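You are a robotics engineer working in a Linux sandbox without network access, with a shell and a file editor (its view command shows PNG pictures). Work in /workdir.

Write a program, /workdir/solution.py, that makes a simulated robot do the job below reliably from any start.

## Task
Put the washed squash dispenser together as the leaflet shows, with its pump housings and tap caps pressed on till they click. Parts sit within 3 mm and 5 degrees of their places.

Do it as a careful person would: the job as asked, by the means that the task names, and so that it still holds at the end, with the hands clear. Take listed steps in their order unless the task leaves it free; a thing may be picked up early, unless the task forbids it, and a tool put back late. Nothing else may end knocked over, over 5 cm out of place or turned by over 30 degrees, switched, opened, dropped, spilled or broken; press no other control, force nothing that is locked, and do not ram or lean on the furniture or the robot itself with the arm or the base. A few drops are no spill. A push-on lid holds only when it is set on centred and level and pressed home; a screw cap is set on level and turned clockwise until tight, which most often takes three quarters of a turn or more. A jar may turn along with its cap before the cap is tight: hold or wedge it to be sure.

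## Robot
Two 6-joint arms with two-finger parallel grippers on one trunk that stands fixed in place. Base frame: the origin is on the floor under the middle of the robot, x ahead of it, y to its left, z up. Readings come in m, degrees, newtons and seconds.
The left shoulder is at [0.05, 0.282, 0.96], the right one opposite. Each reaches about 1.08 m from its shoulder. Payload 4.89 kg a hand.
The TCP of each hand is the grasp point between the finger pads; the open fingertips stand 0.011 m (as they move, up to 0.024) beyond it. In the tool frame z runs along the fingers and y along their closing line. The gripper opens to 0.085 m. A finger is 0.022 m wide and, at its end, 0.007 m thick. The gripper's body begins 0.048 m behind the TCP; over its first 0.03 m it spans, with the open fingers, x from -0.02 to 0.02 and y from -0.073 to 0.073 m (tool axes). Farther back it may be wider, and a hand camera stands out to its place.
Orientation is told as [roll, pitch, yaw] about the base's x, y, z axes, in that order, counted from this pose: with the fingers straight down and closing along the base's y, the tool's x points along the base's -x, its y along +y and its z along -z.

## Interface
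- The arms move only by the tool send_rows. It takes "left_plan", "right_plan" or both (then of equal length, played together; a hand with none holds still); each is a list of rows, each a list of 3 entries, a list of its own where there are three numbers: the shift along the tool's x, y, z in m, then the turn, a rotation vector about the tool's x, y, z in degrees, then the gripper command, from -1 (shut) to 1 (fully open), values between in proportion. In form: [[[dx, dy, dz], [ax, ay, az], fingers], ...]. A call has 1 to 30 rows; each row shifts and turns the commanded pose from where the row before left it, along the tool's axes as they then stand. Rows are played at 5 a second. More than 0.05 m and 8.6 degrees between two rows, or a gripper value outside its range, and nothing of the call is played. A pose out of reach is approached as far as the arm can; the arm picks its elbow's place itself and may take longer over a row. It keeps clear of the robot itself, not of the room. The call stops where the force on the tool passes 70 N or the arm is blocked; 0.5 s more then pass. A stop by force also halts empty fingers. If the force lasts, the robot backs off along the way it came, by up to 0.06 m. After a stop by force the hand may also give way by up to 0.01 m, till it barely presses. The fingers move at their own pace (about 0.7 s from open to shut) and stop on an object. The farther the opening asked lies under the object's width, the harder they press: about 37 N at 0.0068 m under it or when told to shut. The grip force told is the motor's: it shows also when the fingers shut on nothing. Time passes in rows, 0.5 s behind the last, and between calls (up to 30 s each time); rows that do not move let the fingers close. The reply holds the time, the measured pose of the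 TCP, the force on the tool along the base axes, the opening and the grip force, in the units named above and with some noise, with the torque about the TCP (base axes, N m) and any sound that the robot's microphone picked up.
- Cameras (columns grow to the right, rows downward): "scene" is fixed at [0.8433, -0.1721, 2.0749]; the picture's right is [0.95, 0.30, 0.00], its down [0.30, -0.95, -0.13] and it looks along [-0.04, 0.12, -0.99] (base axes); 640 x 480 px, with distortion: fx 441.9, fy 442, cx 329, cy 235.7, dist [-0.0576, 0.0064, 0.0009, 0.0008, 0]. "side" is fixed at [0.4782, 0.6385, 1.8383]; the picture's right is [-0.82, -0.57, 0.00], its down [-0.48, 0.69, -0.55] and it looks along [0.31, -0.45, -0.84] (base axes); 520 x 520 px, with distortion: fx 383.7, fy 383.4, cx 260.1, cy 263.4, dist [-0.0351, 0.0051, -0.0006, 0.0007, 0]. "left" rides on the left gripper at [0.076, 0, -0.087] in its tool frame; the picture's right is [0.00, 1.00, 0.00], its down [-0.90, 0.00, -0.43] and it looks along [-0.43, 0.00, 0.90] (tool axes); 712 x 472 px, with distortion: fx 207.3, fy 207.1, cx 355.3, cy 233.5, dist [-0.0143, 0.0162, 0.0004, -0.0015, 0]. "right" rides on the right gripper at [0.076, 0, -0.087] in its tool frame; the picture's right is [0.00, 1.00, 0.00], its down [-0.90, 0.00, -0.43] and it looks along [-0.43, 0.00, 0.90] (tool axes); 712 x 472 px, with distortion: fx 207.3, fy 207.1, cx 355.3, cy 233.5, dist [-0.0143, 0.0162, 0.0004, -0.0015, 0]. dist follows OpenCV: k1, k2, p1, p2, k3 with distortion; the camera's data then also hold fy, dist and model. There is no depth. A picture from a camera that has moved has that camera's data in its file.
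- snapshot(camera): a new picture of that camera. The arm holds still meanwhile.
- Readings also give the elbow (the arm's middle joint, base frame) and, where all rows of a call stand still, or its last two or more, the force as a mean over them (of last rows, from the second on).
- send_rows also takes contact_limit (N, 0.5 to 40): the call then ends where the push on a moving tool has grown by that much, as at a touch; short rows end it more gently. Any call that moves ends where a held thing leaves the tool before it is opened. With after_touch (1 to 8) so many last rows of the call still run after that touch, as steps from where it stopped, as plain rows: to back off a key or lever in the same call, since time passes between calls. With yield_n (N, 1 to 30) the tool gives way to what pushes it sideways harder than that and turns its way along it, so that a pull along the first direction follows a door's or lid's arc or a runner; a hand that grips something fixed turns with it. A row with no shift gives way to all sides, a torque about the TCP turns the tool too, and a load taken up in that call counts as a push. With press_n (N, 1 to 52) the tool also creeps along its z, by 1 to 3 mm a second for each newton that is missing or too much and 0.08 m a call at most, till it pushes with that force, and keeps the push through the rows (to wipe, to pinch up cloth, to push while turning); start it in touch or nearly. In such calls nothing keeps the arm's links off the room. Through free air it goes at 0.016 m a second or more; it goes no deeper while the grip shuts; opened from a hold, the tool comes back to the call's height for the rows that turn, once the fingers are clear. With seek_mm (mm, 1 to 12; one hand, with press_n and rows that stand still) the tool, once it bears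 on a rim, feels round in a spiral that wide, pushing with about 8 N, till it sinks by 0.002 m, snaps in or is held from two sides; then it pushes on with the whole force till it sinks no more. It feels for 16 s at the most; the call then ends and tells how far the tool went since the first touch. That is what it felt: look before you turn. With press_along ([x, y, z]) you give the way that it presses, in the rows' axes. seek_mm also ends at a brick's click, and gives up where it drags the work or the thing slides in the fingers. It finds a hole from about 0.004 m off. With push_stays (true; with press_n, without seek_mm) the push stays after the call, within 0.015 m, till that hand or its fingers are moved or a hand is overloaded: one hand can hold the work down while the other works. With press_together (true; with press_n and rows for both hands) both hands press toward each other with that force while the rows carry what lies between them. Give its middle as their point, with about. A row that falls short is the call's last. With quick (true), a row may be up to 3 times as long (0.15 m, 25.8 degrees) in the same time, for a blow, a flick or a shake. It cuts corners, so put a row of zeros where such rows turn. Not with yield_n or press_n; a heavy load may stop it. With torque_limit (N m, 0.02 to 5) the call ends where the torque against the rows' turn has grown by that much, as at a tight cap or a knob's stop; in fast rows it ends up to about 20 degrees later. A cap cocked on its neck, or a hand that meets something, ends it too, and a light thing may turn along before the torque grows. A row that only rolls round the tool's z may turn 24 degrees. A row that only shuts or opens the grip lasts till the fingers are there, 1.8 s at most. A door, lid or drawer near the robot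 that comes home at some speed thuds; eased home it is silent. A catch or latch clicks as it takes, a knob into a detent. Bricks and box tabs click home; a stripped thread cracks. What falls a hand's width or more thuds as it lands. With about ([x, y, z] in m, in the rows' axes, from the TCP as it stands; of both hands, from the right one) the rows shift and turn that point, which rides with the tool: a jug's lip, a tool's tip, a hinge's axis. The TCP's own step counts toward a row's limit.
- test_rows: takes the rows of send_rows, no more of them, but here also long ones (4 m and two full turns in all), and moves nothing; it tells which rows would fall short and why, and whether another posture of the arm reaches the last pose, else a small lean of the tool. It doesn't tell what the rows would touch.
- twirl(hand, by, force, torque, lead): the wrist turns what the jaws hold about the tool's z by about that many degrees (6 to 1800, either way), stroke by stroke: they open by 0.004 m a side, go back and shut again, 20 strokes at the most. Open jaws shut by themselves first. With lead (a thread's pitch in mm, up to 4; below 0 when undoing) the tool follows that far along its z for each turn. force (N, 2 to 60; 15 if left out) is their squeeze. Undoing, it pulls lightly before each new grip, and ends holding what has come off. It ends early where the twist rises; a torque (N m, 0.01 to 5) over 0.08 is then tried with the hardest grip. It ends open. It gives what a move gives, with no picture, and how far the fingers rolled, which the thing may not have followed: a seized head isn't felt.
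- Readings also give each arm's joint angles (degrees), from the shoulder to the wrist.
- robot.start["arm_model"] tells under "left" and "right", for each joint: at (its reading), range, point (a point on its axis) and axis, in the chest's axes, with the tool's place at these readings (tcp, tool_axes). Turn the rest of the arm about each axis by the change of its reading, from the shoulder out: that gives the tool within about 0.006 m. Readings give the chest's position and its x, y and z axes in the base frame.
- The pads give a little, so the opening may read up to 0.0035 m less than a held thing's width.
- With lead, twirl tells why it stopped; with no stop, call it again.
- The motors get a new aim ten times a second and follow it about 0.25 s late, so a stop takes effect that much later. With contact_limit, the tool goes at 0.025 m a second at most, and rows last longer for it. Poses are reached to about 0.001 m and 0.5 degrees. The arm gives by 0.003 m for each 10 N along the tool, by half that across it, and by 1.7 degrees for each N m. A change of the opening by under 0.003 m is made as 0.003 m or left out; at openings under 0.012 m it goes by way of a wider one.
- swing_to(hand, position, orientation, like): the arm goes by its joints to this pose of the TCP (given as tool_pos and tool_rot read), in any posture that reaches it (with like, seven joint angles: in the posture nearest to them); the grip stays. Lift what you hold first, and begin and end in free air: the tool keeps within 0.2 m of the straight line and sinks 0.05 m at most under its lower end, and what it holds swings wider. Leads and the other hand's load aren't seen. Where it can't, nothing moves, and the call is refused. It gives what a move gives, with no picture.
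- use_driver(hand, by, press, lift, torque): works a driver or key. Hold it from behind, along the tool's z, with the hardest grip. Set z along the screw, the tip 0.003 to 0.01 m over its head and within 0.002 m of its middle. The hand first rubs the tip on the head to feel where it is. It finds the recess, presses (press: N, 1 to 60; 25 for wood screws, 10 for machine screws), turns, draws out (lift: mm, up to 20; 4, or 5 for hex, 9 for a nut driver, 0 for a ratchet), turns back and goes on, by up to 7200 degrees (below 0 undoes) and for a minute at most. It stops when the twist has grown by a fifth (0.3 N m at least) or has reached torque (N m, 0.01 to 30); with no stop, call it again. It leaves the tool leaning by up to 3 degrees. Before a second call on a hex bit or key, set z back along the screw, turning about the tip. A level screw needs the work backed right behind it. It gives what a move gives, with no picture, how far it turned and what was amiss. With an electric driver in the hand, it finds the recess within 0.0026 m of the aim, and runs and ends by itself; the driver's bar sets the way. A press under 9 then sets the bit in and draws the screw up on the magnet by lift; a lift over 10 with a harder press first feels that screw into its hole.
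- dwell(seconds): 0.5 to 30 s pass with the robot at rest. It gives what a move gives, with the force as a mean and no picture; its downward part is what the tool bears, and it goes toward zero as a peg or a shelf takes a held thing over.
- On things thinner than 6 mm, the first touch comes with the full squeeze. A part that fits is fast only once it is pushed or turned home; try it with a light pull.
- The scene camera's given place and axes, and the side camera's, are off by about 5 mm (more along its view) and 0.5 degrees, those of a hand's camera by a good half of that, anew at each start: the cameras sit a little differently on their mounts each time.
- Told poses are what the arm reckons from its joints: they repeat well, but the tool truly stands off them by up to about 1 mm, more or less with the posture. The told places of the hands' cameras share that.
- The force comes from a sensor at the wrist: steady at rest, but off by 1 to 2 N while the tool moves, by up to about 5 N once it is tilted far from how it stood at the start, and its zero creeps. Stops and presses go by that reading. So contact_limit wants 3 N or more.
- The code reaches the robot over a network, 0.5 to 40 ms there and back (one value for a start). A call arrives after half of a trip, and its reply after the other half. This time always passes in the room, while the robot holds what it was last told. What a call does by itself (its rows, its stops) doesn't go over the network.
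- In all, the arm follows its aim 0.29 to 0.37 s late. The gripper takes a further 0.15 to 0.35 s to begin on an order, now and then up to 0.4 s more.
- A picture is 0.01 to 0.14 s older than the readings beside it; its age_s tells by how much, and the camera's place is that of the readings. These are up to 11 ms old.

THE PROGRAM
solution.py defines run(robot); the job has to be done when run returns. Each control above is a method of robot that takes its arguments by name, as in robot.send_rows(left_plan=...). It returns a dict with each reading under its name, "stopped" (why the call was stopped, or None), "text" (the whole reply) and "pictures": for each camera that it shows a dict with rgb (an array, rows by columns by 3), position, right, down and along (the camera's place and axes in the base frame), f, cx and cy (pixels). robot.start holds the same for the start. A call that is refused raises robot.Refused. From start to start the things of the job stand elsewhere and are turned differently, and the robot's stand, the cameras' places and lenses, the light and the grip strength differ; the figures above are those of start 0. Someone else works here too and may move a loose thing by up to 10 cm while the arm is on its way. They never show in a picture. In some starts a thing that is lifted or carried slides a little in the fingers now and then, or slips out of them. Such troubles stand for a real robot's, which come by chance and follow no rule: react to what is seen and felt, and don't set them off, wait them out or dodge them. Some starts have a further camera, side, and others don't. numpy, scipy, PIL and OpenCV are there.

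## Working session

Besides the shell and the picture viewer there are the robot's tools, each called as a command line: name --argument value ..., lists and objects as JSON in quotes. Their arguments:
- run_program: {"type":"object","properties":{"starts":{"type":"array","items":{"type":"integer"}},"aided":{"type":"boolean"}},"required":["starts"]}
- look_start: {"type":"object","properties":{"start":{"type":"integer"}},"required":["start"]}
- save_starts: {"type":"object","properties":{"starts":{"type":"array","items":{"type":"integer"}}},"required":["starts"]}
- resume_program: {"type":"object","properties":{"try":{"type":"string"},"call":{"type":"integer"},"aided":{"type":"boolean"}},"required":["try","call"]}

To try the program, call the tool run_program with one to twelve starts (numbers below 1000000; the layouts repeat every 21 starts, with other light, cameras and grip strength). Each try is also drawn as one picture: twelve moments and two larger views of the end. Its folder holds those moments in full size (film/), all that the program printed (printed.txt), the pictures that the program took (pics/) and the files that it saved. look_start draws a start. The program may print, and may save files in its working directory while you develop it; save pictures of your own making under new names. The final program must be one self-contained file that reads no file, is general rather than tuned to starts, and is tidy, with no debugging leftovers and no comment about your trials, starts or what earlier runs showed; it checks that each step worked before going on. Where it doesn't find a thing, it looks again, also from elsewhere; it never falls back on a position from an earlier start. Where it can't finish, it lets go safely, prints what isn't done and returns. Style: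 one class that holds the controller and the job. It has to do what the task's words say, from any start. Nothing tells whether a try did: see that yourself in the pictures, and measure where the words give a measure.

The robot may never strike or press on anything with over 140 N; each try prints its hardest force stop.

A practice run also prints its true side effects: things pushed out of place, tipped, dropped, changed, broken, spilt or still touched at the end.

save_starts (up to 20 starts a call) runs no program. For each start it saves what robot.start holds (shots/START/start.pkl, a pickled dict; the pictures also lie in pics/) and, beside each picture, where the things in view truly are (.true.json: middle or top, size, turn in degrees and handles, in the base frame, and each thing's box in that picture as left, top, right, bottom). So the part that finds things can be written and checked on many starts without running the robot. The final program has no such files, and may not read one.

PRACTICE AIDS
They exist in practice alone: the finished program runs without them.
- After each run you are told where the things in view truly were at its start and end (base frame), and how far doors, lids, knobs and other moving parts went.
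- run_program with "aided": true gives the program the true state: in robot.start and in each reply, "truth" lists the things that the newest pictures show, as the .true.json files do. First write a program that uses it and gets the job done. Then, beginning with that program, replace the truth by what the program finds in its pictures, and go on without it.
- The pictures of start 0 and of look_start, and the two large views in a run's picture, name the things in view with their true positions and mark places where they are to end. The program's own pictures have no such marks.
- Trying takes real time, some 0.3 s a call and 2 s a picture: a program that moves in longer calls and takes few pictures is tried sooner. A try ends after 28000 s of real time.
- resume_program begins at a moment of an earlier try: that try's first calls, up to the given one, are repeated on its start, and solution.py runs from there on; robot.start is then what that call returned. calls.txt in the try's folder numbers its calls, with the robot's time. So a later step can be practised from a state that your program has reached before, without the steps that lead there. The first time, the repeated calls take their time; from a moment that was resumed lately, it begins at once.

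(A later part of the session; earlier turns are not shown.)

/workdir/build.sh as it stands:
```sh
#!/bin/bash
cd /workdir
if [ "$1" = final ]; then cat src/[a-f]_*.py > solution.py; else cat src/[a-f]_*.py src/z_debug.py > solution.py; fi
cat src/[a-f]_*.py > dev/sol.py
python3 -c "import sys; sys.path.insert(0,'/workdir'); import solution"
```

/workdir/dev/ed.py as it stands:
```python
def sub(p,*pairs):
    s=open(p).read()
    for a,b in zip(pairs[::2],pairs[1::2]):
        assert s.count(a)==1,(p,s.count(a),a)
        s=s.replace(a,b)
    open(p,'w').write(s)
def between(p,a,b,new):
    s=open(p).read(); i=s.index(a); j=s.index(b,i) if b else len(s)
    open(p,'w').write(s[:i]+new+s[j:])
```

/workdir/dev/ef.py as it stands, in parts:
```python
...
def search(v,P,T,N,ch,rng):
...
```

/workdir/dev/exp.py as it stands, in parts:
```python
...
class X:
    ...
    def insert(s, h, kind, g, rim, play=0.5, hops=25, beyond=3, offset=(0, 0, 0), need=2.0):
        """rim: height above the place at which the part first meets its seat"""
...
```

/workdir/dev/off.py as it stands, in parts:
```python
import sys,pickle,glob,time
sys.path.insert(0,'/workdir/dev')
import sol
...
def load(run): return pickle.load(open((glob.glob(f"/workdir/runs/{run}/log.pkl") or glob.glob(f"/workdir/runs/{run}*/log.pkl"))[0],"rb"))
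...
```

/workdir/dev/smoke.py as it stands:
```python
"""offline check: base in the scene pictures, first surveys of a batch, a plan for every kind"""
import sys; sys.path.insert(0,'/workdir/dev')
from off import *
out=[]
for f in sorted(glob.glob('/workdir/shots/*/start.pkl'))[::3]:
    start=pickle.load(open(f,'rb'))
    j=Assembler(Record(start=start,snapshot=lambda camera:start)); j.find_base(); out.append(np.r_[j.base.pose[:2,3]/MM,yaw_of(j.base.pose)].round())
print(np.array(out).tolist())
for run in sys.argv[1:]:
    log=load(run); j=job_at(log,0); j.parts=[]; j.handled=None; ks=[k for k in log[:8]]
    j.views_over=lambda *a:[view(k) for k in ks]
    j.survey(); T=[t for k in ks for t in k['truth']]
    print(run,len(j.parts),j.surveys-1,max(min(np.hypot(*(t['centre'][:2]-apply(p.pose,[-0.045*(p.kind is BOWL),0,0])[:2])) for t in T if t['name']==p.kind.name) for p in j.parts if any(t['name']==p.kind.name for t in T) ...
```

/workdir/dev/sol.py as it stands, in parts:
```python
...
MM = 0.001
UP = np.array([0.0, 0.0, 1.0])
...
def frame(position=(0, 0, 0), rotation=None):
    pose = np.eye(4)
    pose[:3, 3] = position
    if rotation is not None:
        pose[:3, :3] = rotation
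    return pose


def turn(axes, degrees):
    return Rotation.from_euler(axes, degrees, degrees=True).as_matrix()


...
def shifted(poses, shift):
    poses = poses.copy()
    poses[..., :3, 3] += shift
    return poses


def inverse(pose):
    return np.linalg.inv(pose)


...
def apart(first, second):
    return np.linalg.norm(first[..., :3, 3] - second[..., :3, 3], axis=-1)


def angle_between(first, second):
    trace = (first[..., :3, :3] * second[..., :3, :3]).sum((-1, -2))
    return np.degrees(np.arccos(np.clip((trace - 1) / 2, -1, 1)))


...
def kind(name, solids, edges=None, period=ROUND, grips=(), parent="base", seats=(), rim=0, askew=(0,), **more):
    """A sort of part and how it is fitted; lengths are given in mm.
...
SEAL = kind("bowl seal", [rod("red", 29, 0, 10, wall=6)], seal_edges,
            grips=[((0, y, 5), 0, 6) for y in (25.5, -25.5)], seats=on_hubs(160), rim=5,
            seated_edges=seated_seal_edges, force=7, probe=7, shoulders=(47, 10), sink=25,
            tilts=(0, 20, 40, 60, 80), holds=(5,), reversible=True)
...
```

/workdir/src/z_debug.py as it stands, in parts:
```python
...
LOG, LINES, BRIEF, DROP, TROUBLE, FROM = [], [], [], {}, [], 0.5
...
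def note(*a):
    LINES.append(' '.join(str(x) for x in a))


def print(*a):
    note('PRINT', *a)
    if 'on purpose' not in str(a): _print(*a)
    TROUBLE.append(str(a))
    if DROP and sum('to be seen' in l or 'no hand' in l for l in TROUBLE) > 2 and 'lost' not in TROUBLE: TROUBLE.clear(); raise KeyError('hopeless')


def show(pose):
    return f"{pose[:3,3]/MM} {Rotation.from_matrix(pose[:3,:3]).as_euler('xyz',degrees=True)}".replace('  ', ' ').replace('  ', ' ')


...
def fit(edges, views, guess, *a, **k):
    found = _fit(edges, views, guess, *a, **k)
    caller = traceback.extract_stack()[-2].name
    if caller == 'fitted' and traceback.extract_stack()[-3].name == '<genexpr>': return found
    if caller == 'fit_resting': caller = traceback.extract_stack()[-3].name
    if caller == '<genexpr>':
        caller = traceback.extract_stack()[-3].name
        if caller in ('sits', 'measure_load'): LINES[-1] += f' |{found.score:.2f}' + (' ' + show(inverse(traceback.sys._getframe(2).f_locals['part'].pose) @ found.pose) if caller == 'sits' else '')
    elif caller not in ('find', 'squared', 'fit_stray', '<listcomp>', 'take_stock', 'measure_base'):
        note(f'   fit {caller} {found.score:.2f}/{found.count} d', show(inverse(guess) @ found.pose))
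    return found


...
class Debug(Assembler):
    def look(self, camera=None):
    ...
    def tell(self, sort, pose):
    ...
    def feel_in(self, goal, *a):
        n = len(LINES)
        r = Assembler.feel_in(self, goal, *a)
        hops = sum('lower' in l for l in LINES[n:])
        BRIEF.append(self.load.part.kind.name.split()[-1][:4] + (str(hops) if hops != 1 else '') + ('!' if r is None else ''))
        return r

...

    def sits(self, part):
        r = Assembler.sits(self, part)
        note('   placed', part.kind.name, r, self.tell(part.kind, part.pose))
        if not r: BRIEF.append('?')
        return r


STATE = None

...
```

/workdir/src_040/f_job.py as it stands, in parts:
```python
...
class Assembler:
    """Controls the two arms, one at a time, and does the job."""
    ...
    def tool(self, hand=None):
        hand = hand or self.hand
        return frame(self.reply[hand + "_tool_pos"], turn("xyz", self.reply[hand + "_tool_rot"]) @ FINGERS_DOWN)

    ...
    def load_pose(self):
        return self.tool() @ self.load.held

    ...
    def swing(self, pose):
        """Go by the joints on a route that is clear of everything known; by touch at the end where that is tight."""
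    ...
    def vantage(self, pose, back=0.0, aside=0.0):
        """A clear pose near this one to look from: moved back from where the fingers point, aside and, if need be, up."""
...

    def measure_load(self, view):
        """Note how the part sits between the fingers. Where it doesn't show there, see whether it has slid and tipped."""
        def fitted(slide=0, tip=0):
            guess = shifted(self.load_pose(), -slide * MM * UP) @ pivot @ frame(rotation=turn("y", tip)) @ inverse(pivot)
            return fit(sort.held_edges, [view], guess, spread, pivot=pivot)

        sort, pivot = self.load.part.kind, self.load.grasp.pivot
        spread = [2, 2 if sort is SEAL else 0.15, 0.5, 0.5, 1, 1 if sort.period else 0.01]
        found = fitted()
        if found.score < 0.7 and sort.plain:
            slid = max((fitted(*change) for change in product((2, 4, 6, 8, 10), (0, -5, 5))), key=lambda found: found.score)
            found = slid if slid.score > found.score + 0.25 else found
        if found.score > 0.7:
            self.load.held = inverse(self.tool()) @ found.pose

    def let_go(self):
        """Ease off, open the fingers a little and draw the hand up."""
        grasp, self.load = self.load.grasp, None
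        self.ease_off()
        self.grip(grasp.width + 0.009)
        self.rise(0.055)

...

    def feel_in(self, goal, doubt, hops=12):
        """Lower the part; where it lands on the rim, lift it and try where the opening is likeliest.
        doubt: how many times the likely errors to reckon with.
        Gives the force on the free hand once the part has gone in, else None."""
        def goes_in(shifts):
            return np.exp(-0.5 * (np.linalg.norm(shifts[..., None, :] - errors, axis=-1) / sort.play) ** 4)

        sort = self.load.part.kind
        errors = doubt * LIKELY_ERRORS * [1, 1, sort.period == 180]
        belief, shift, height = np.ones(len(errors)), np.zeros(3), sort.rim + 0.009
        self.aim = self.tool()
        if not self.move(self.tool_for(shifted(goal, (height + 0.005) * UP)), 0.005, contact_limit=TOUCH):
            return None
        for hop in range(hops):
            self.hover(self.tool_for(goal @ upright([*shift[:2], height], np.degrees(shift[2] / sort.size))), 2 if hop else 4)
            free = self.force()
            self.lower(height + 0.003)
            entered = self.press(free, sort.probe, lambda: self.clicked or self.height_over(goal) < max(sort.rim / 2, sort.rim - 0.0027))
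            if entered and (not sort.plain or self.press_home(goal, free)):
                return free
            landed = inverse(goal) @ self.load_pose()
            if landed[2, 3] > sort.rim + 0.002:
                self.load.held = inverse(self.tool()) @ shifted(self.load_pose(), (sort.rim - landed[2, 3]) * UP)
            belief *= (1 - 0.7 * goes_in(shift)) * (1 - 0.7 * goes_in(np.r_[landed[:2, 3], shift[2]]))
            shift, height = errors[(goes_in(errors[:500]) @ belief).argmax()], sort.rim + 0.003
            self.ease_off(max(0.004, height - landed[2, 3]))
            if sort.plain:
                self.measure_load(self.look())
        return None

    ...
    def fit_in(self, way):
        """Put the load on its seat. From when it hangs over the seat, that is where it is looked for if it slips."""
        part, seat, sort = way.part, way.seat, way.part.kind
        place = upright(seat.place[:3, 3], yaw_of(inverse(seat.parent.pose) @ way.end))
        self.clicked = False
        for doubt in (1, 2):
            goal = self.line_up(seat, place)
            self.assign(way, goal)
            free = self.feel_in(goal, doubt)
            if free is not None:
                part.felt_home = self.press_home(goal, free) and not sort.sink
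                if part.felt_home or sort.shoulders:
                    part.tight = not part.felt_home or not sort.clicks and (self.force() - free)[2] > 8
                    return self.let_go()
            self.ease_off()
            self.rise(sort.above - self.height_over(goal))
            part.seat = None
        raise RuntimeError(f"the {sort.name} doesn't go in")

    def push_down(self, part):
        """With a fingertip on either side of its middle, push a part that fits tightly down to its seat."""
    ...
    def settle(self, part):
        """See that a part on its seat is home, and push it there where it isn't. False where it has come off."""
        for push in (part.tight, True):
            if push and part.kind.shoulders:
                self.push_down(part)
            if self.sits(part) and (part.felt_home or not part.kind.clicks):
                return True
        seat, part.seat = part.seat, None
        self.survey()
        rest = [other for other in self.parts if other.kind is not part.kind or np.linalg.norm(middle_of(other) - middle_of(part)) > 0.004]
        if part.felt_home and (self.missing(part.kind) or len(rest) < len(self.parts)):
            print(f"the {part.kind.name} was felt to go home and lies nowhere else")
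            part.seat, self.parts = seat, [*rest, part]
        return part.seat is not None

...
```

```bash
cd /workdir && cat > /tmp/e5.py <<'EOF'
import sys; sys.path.insert(0,'/workdir/dev')
from ed import *
between('src/f_job.py','    def measure_load(','    def let_go(','''    def measure_load(self, view, margin=0.08):
        """Note how the part sits between the fingers. One with a plain outline is also sought where it may have slid
        and tipped to; a find there has to be better by the margin."""
        def fitted(spread, ahead=0, down=0, tip=0):
            change = pivot @ frame([ahead * MM, 0, 0], turn("y", tip)) @ inverse(pivot)
            return fit(sort.held_edges, [view], shifted(before, -down * MM * UP) @ change, spread, pivot=pivot)

        sort, pivot, before = self.load.part.kind, self.load.grasp.pivot, self.load_pose()
        found = fitted([2, 2 if sort is SEAL else 0.15, 0.5, 0.5, 1, 1 if sort.period else 0.01])
        if sort.plain:
            slid = max((fitted([2, 0.15, 2, 0.5, 2, 1], *change) for change in product((0, -4.5, 4.5), (0, 4, 8), (0, -5, 5))),
                       key=lambda each: each.score - 4 * apart(each.pose @ pivot, before @ pivot) - 0.004 * angle_between(each.pose, before))
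            found = slid if slid.score > found.score + margin else found
        if found.score > 0.7:
            self.load.held = inverse(self.tool()) @ found.pose

''')
sub('src/f_job.py','''            if sort.plain:
                self.measure_load(self.look())
''','''            if sort.plain:
                self.measure_load(self.look(), 0.25)
''','def feel_in(self, goal, doubt, hops=12):','def feel_in(self, goal, hops, doubt):',
'        for doubt in (1, 2):\n','        for hops, doubt in ((5, 1), (8, 1), (12, 2)):\n','self.feel_in(goal, doubt)','self.feel_in(goal, hops, doubt)')
between('src/f_job.py','    def sits(','        seat, part.seat = part.seat, None','''    def look_at_seat(self, part):
        """Look at a part on its seat from two sides: how plainly it shows, and whether it is too high or beside the seat."""
        sort, views = part.kind, []
        for aside in (0.035, -0.035):
            self.swing(self.vantage(part.seen_from, 0.035, aside))
            views.append(self.look())
        spread = [2, 2, 3, 1.5, 1.5, 1 if sort.period else 0.01]
        shifts = [(0, 0, z) for z in (0, 7, 14)] + [(x, 0, 2) for x in (-6.5, 6.5) if sort.plain]
        finds = [fit(sort.seated_edges, views, part.pose @ frame(np.multiply(shift, MM)), spread) for shift in shifts]
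        for found in finds:
            x, y, z = (found.pose - part.pose)[:3, 3] / MM
            found.amiss = z > 2.6 or np.hypot(x, y) > 3.8 if sort.plain else z > 4.5
        return max(finds, key=lambda found: found.score - 0.12 * found.amiss)

    def settle(self, part):
        """See that a part on its seat is home, and push it there where it isn't. False where it has to be fitted anew."""
        for push in (part.tight, True):
            if push and part.kind.shoulders:
                self.push_down(part)
            seen = self.look_at_seat(part)
            if seen.score > 0.3 and not seen.amiss and (part.felt_home or not part.kind.clicks):
                return True
        if part.kind.plain and seen.score > 0.7:
            part.pose, part.felt_home = seen.pose, False
''')
between('src/z_debug.py','    def sits(self, part):','STATE = None','''    def look_at_seat(self, part):
        s = Assembler.look_at_seat(self, part)
        r = s.score > 0.3 and not s.amiss
        note('   placed', part.kind.name, r, f'{s.score:.2f}', show(inverse(part.pose) @ s.pose), self.tell(part.kind, part.pose))
        if not r: BRIEF.append('?')
        return s

    def measure_load(self, view, *a):
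        before = self.load_pose() @ self.load.grasp.pivot
        Assembler.measure_load(self, view, *a)
        LINES[-1] += ' -> ' + show(inverse(before) @ self.load_pose() @ self.load.grasp.pivot)


''')
between('src/z_debug.py',"    if caller == '<genexpr>':","    elif caller not in","    if caller == '<genexpr>': pass\n")
sub('src/z_debug.py',"'take_stock', 'measure_base')","'take_stock', 'measure_base', 'look_at_seat')")
EOF
python3 /tmp/e5.py; ./build.sh; cat > dev/n.py <<'EOF'
"""n.py RUN PATTERN COUNT [SKIP] [EXCLUDE]: lines of a run's notes"""
import re,sys
run,pat,n=sys.argv[1:4]; skip=int(sys.argv[4]) if len(sys.argv)>4 else 0; ex=sys.argv[5] if len(sys.argv)>5 else 'find '
out=[];prev=False
for l in open(f'/workdir/runs/{run}/notes.txt').read().split('\n'):
    if not (prev and 'fit fitted' in l) and not re.search(ex,l) and not re.fullmatch(r'   look \d+ ',l): out.append(l)
    prev='fit fitted' in l
i=[i for i,l in enumerate(out) if re.search(pat,l)][skip]; print('\n'.join(x[:150] for x in out[i:i+int(n)]))
EOF
python3 dev/n.py 040_start97 '== ' 75 0 'find |press feel_in False|lower|examine d|route'
```

```text
== #20 t=40 drip pan right cost 2.7 lean 32 w3 from [677.  -40.4 776.8] roll 18 to [761.4 154.4 789.2] roll -149  0.1s
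   fit look_before 0.71/67 d [ 0.4 1.8 -0.8] [ 0. -0. -0.2]
== #23 t=60 drip pan right cost 2.2 lean 32 w3 from [676.  -42.2 776. ] roll 19 to [761.4 154.4 789.2] roll -149  0.1s
   grip 3.2 37.8N
   TEXT #27 ['stopped in row 6 (right hand): the held thing left the tool; the commanded pose is now the measured one']
   SLIP [-223.7 -93.3 86.7] [-179.7 -32. 175.4] look 9 move rise
PRINT trying again: the drip pan slipped out of the fingers
   examined 0.63 [-221.8 10. -1.6] [-0. 0. -4.3] tilt 0 None
== #90 t=251 drip pan right cost 3.1 lean 24 w3 from [681.4 163.9 775.9] roll -140 to [763.4 153.7 789.5] roll -148  0.0s
   fit look_before 0.60/54 d [-1. 0.5 0.1] [-0. 0. -2.]
== #93 t=293 drip pan right cost 2.4 lean 24 w3 from [684.  164.4 776. ] roll -137 to [763.4 153.7 789.5] roll -148  0.0s
   grip 2.7 37.4N
   fit fitted 0.40/23 d [-4.4 -0. 0.1] [ 0. 0.1 -0.1]
   fit fitted 0.22/13 d [-3.4 -0. 0.1] [-0. 0. -0.3]
   fit fitted 0.38/22 d [-3.7 0. 0. ] [0.1 0.1 0.2]
   fit line_up 1.00/31 d [-1.7 -0.1 -0.4] [ 0. -0. 0.1]
   fit fitted 0.24/14 d [-3.4 -0. 0.1] [-0. 0. -0.3]
   fit fitted 0.34/20 d [-3.5 -0. 0. ] [ 0. 0. -0.1]
   fit line_up 1.00/31 d [-0.3 -0.3 -0.5] [ 0. -0. -0.2]
PRINT trying again: the drip pan doesn't go in
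   examined 0.65 [-225.3 -1.5 -1.7] [-0. 0. -0.] tilt 0 None
   examine spray tube [-260.7 -429.9 4.6] [-0. 0. -0.] look 53
   examined 0.46 [-246.3 -428.3 17.6] [ 7.2 14.8 -128.5] tilt 16 None
   examine spray tube [-259.9 -380.5 4.1] [-0. 0. -0.] look 64
   examined 0.39 [-243.9 -372.2 11.2] [ 3.9 18.2 -128.2] tilt 19 None
== #295 t=660 drip pan left cost 3.4 lean 32 w3 from [683.4 153.1 775.8] roll -8 to [760.7 -52.8 789.1] roll 155  0.0s
   fit look_before 0.70/66 d [-1. 0.6 0. ] [-0. -0. -0.1]
== #298 t=672 drip pan left cost 2.8 lean 32 w3 from [682.7 153.7 775.8] roll -8 to [760.7 -52.8 789.1] roll 155  0.0s
   grip 2.7 37.9N
   fit fitted 0.95/56 d [ 0.2 -0.1 -1.5] [-0.7 -0.2 -0. ]
   fit fitted 0.76/47 d [-1.4 -0.4 -3.7] [-1.7 -0.8 -0.3]
   fit fitted 0.51/31 d [1. 0. 0.5] [ 0.3 0. -0.9]
   fit line_up 0.96/26 d [ 0.3 0. -0.2] [-0. -0. 0.2]
   press press_home False 2 steps [-0.6 -0.4  2.6] F [-3.2 -1.1  5.5]
   fit fitted 0.79/50 d [ 0. -0. -0.5] [-0.2 -0.2 0.1]
   TEXT #322 ['stopped in row 5 (left hand): the held thing left the tool; the commanded pose is now the measured one']
   SLIP [-183. -78.2 87.4] [-177.6 -31.4 -1. ] look 72 swing line_up
PRINT trying again: the drip pan slipped out of the fingers
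   examined 0.38 [-195.8 -19.6 8.8] [ 0.6 16. 179.4] tilt 16 None
   examined 0.39 [-198.5 -19.5 7.8] [ 0.7 11.1 179.1] tilt 11 None
   strays drip pan 1 26s 0.42 [-194.8  -21.1   20. ] t9 | 0.12 [  5.4 169.   48.4] t21 | 0.09 [-252.6  -41.9   21.5] t23
   examined 0.37 [-198.3 -19.7 7.9] [ 0.5 11.3 179.2] tilt 11 None
   examined 0.10 [ -0.8 164.9 25.4] [14. -0. 91.5] tilt 14 None
   examined 0.43 [-196.6 -19.3 7.4] [ 0.8 12.3 179.7] tilt 12 None
== #387 t=928 drip pan left cost 7.6 lean 12 w3 from [700.7 -71.9 786.8] roll -25 to [679.8 -54.  777.7] roll -22 SETDOWN 0.2s
   examined 0.47 [-194.1 -19.1 10. ] [ 0.5 18.8 180. ] tilt 19 None
== #393 t=948 drip pan right cost 7.4 lean 13 w3 from [701.3 -71.9 788.8] roll 17 to [ 762.7 -283.7  777.4] roll 148 SETDOWN 0.2s
   grip 2.7 38.2N
   fit fitted 0.59/35 d [1.5 0. 0.1] [-0.1 0. 0.3]
   examined 0.30 [ -79. -419.  3.6] [ 0.6 -0.2 30.5] tilt 1 None
== #414 t=1012 drip pan right cost 6.4 lean 32 w3 from [ 762.9 -283.7  782.1] roll 148 to [ 762.7 -283.7  777.4] roll 148 SETDOWN 0.1s
   examined 0.33 [ -80.5 -418.6 5.6] [ -0.2 0.3 -149.7] tilt 0 None
== #420 t=1028 drip pan right cost 6.4 lean 32 w3 from [ 761.6 -282.8  783.3] roll 148 to [ 762.7 -283.7  777.4] roll 148 SETDOWN 0.2s
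   grip 2.7 38.0N
   fit fitted 0.41/24 d [-1.1 0.1 -0.1] [ 0.1 0.1 -1.6]
   examined 0.32 [ -78.9 -417.9 3.4] [ -0.5 0.1 -149.7] tilt 1 None
== #440 t=1083 drip pan right cost 6.4 lean 32 w3 from [ 763.4 -282.2  781.8] roll 148 to [ 762.7 -283.7  777.4] roll 148 SETDOWN 0.2s
   examined 0.32 [ -80.4 -417.6 6.4] [ -0.3 0.2 -149.7] tilt 0 None
== #446 t=1104 drip pan right cost 6.3 lean 32 w3 from [ 761.9 -281.8  784.4] roll 148 to [ 762.7 -283.7  777.4] roll 148 SETDOWN 0.2s
   grip 2.7 37.8N
   fit fitted 0.39/23 d [-1.8 0.1 -0.1] [ 0.1 0. -1.8]
   examined 0.33 [ -78.7 -418.7 3.2] [ 0.7 -0. 30.4] tilt 1 None
== #466 t=1159 drip pan right cost 6.4 lean 32 w3 from [ 763.5 -283.2  781.9] roll 148 to [ 762.7 -283.7  777.4] roll 148 SETDOWN 0.2s
   examined 0.32 [ -80.2 -418.1 6.4] [ -1.3 -0.6 -149.7] tilt 1 None
== #472 t=1179 drip pan right cost 6.3 lean 31 w3 from [ 762.9 -282.6  786.2] roll 148 to [ 762.7 -283.7  777.4] roll 148 SETDOWN 0.2s
   grip 2.4 36.7N
   TEXT #478 ['stopped in row 5 (right hand): the held thing left the tool; the commanded pose is now the measured one']
   SLIP [-137.8 -333. 96.2] [-178.3 -31.2 29.7] look 125 move rise
PRINT trying again: the drip pan slipped out of the fingers
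   examined 0.31 [ -72.2 -424.8 3.6] [ 0.4 0.4 31.5] tilt 1 None
   examined 0.32 [ -72.9 -425.2 6.6] [ 2.1 -0.2 31.4] tilt 2 None
   strays drip pan 1 27s 0.19 [ -69.8 -424.5   10.1] t0 | 0.08 [-124.8 -436.3   14.4] t6 | 0.04 [-259.6 -581.4   32.4] t18
   examined 0.40 [ -73.2 -424.6 4.9] [ -0.3 -0.2 -148.7] tilt 0 None
   examined 0.33 [ -73.7 -424.6 5.9] [ -0.3 0. -148.7] tilt 0 None
   examined 0.05 [-284.7 -587.2 37.3] [ -9. -0. 179.] tilt 9 None
```

```bash
cd /workdir && ls && wc -l src/*.py && ./build.sh && OMP_NUM_THREADS=1 timeout 550 python3 dev/smoke.py 030_start42 2>&1 | tail -15
```

```text
build.sh
dev
pics
runs
shots
solution.py
src
src_024
src_026
src_027
src_030
src_031
src_032
src_035
src_040
start0
   269 src/a_geometry.py
   207 src/b_outlines.py
   162 src/c_parts.py
   125 src/d_cameras.py
   294 src/e_finder.py
   870 src/f_job.py
   254 src/z_debug.py
  2181 total
[[953.0, -1.0, 1.0], [953.0, 9.0, 1.0], [902.0, -3.0, 0.0], [908.0, -3.0, 0.0], [904.0, 11.0, 0.0], [882.0, 1.0, 0.0], [900.0, -5.0, 0.0], [904.0, -43.0, 0.0], [904.0, 3.0, 0.0], [912.0, -1.0, 0.0], [893.0, -1.0, 1.0], [896.0, -11.0, 0.0], [900.0, 55.0, 0.0], [912.0, -43.0, 0.0], [902.0, 47.0, 0.0], [892.0, 55.0, 0.0], [916.0, -57.0, 0.0], [896.0, 55.0, 0.0], [899.0, -1.0, -1.0], [907.0, 1.0, -1.0]]
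030_start42 21 1 1.637636511689761 [np.float64(1.8), np.float64(5.2), np.float64(3.0)]
```

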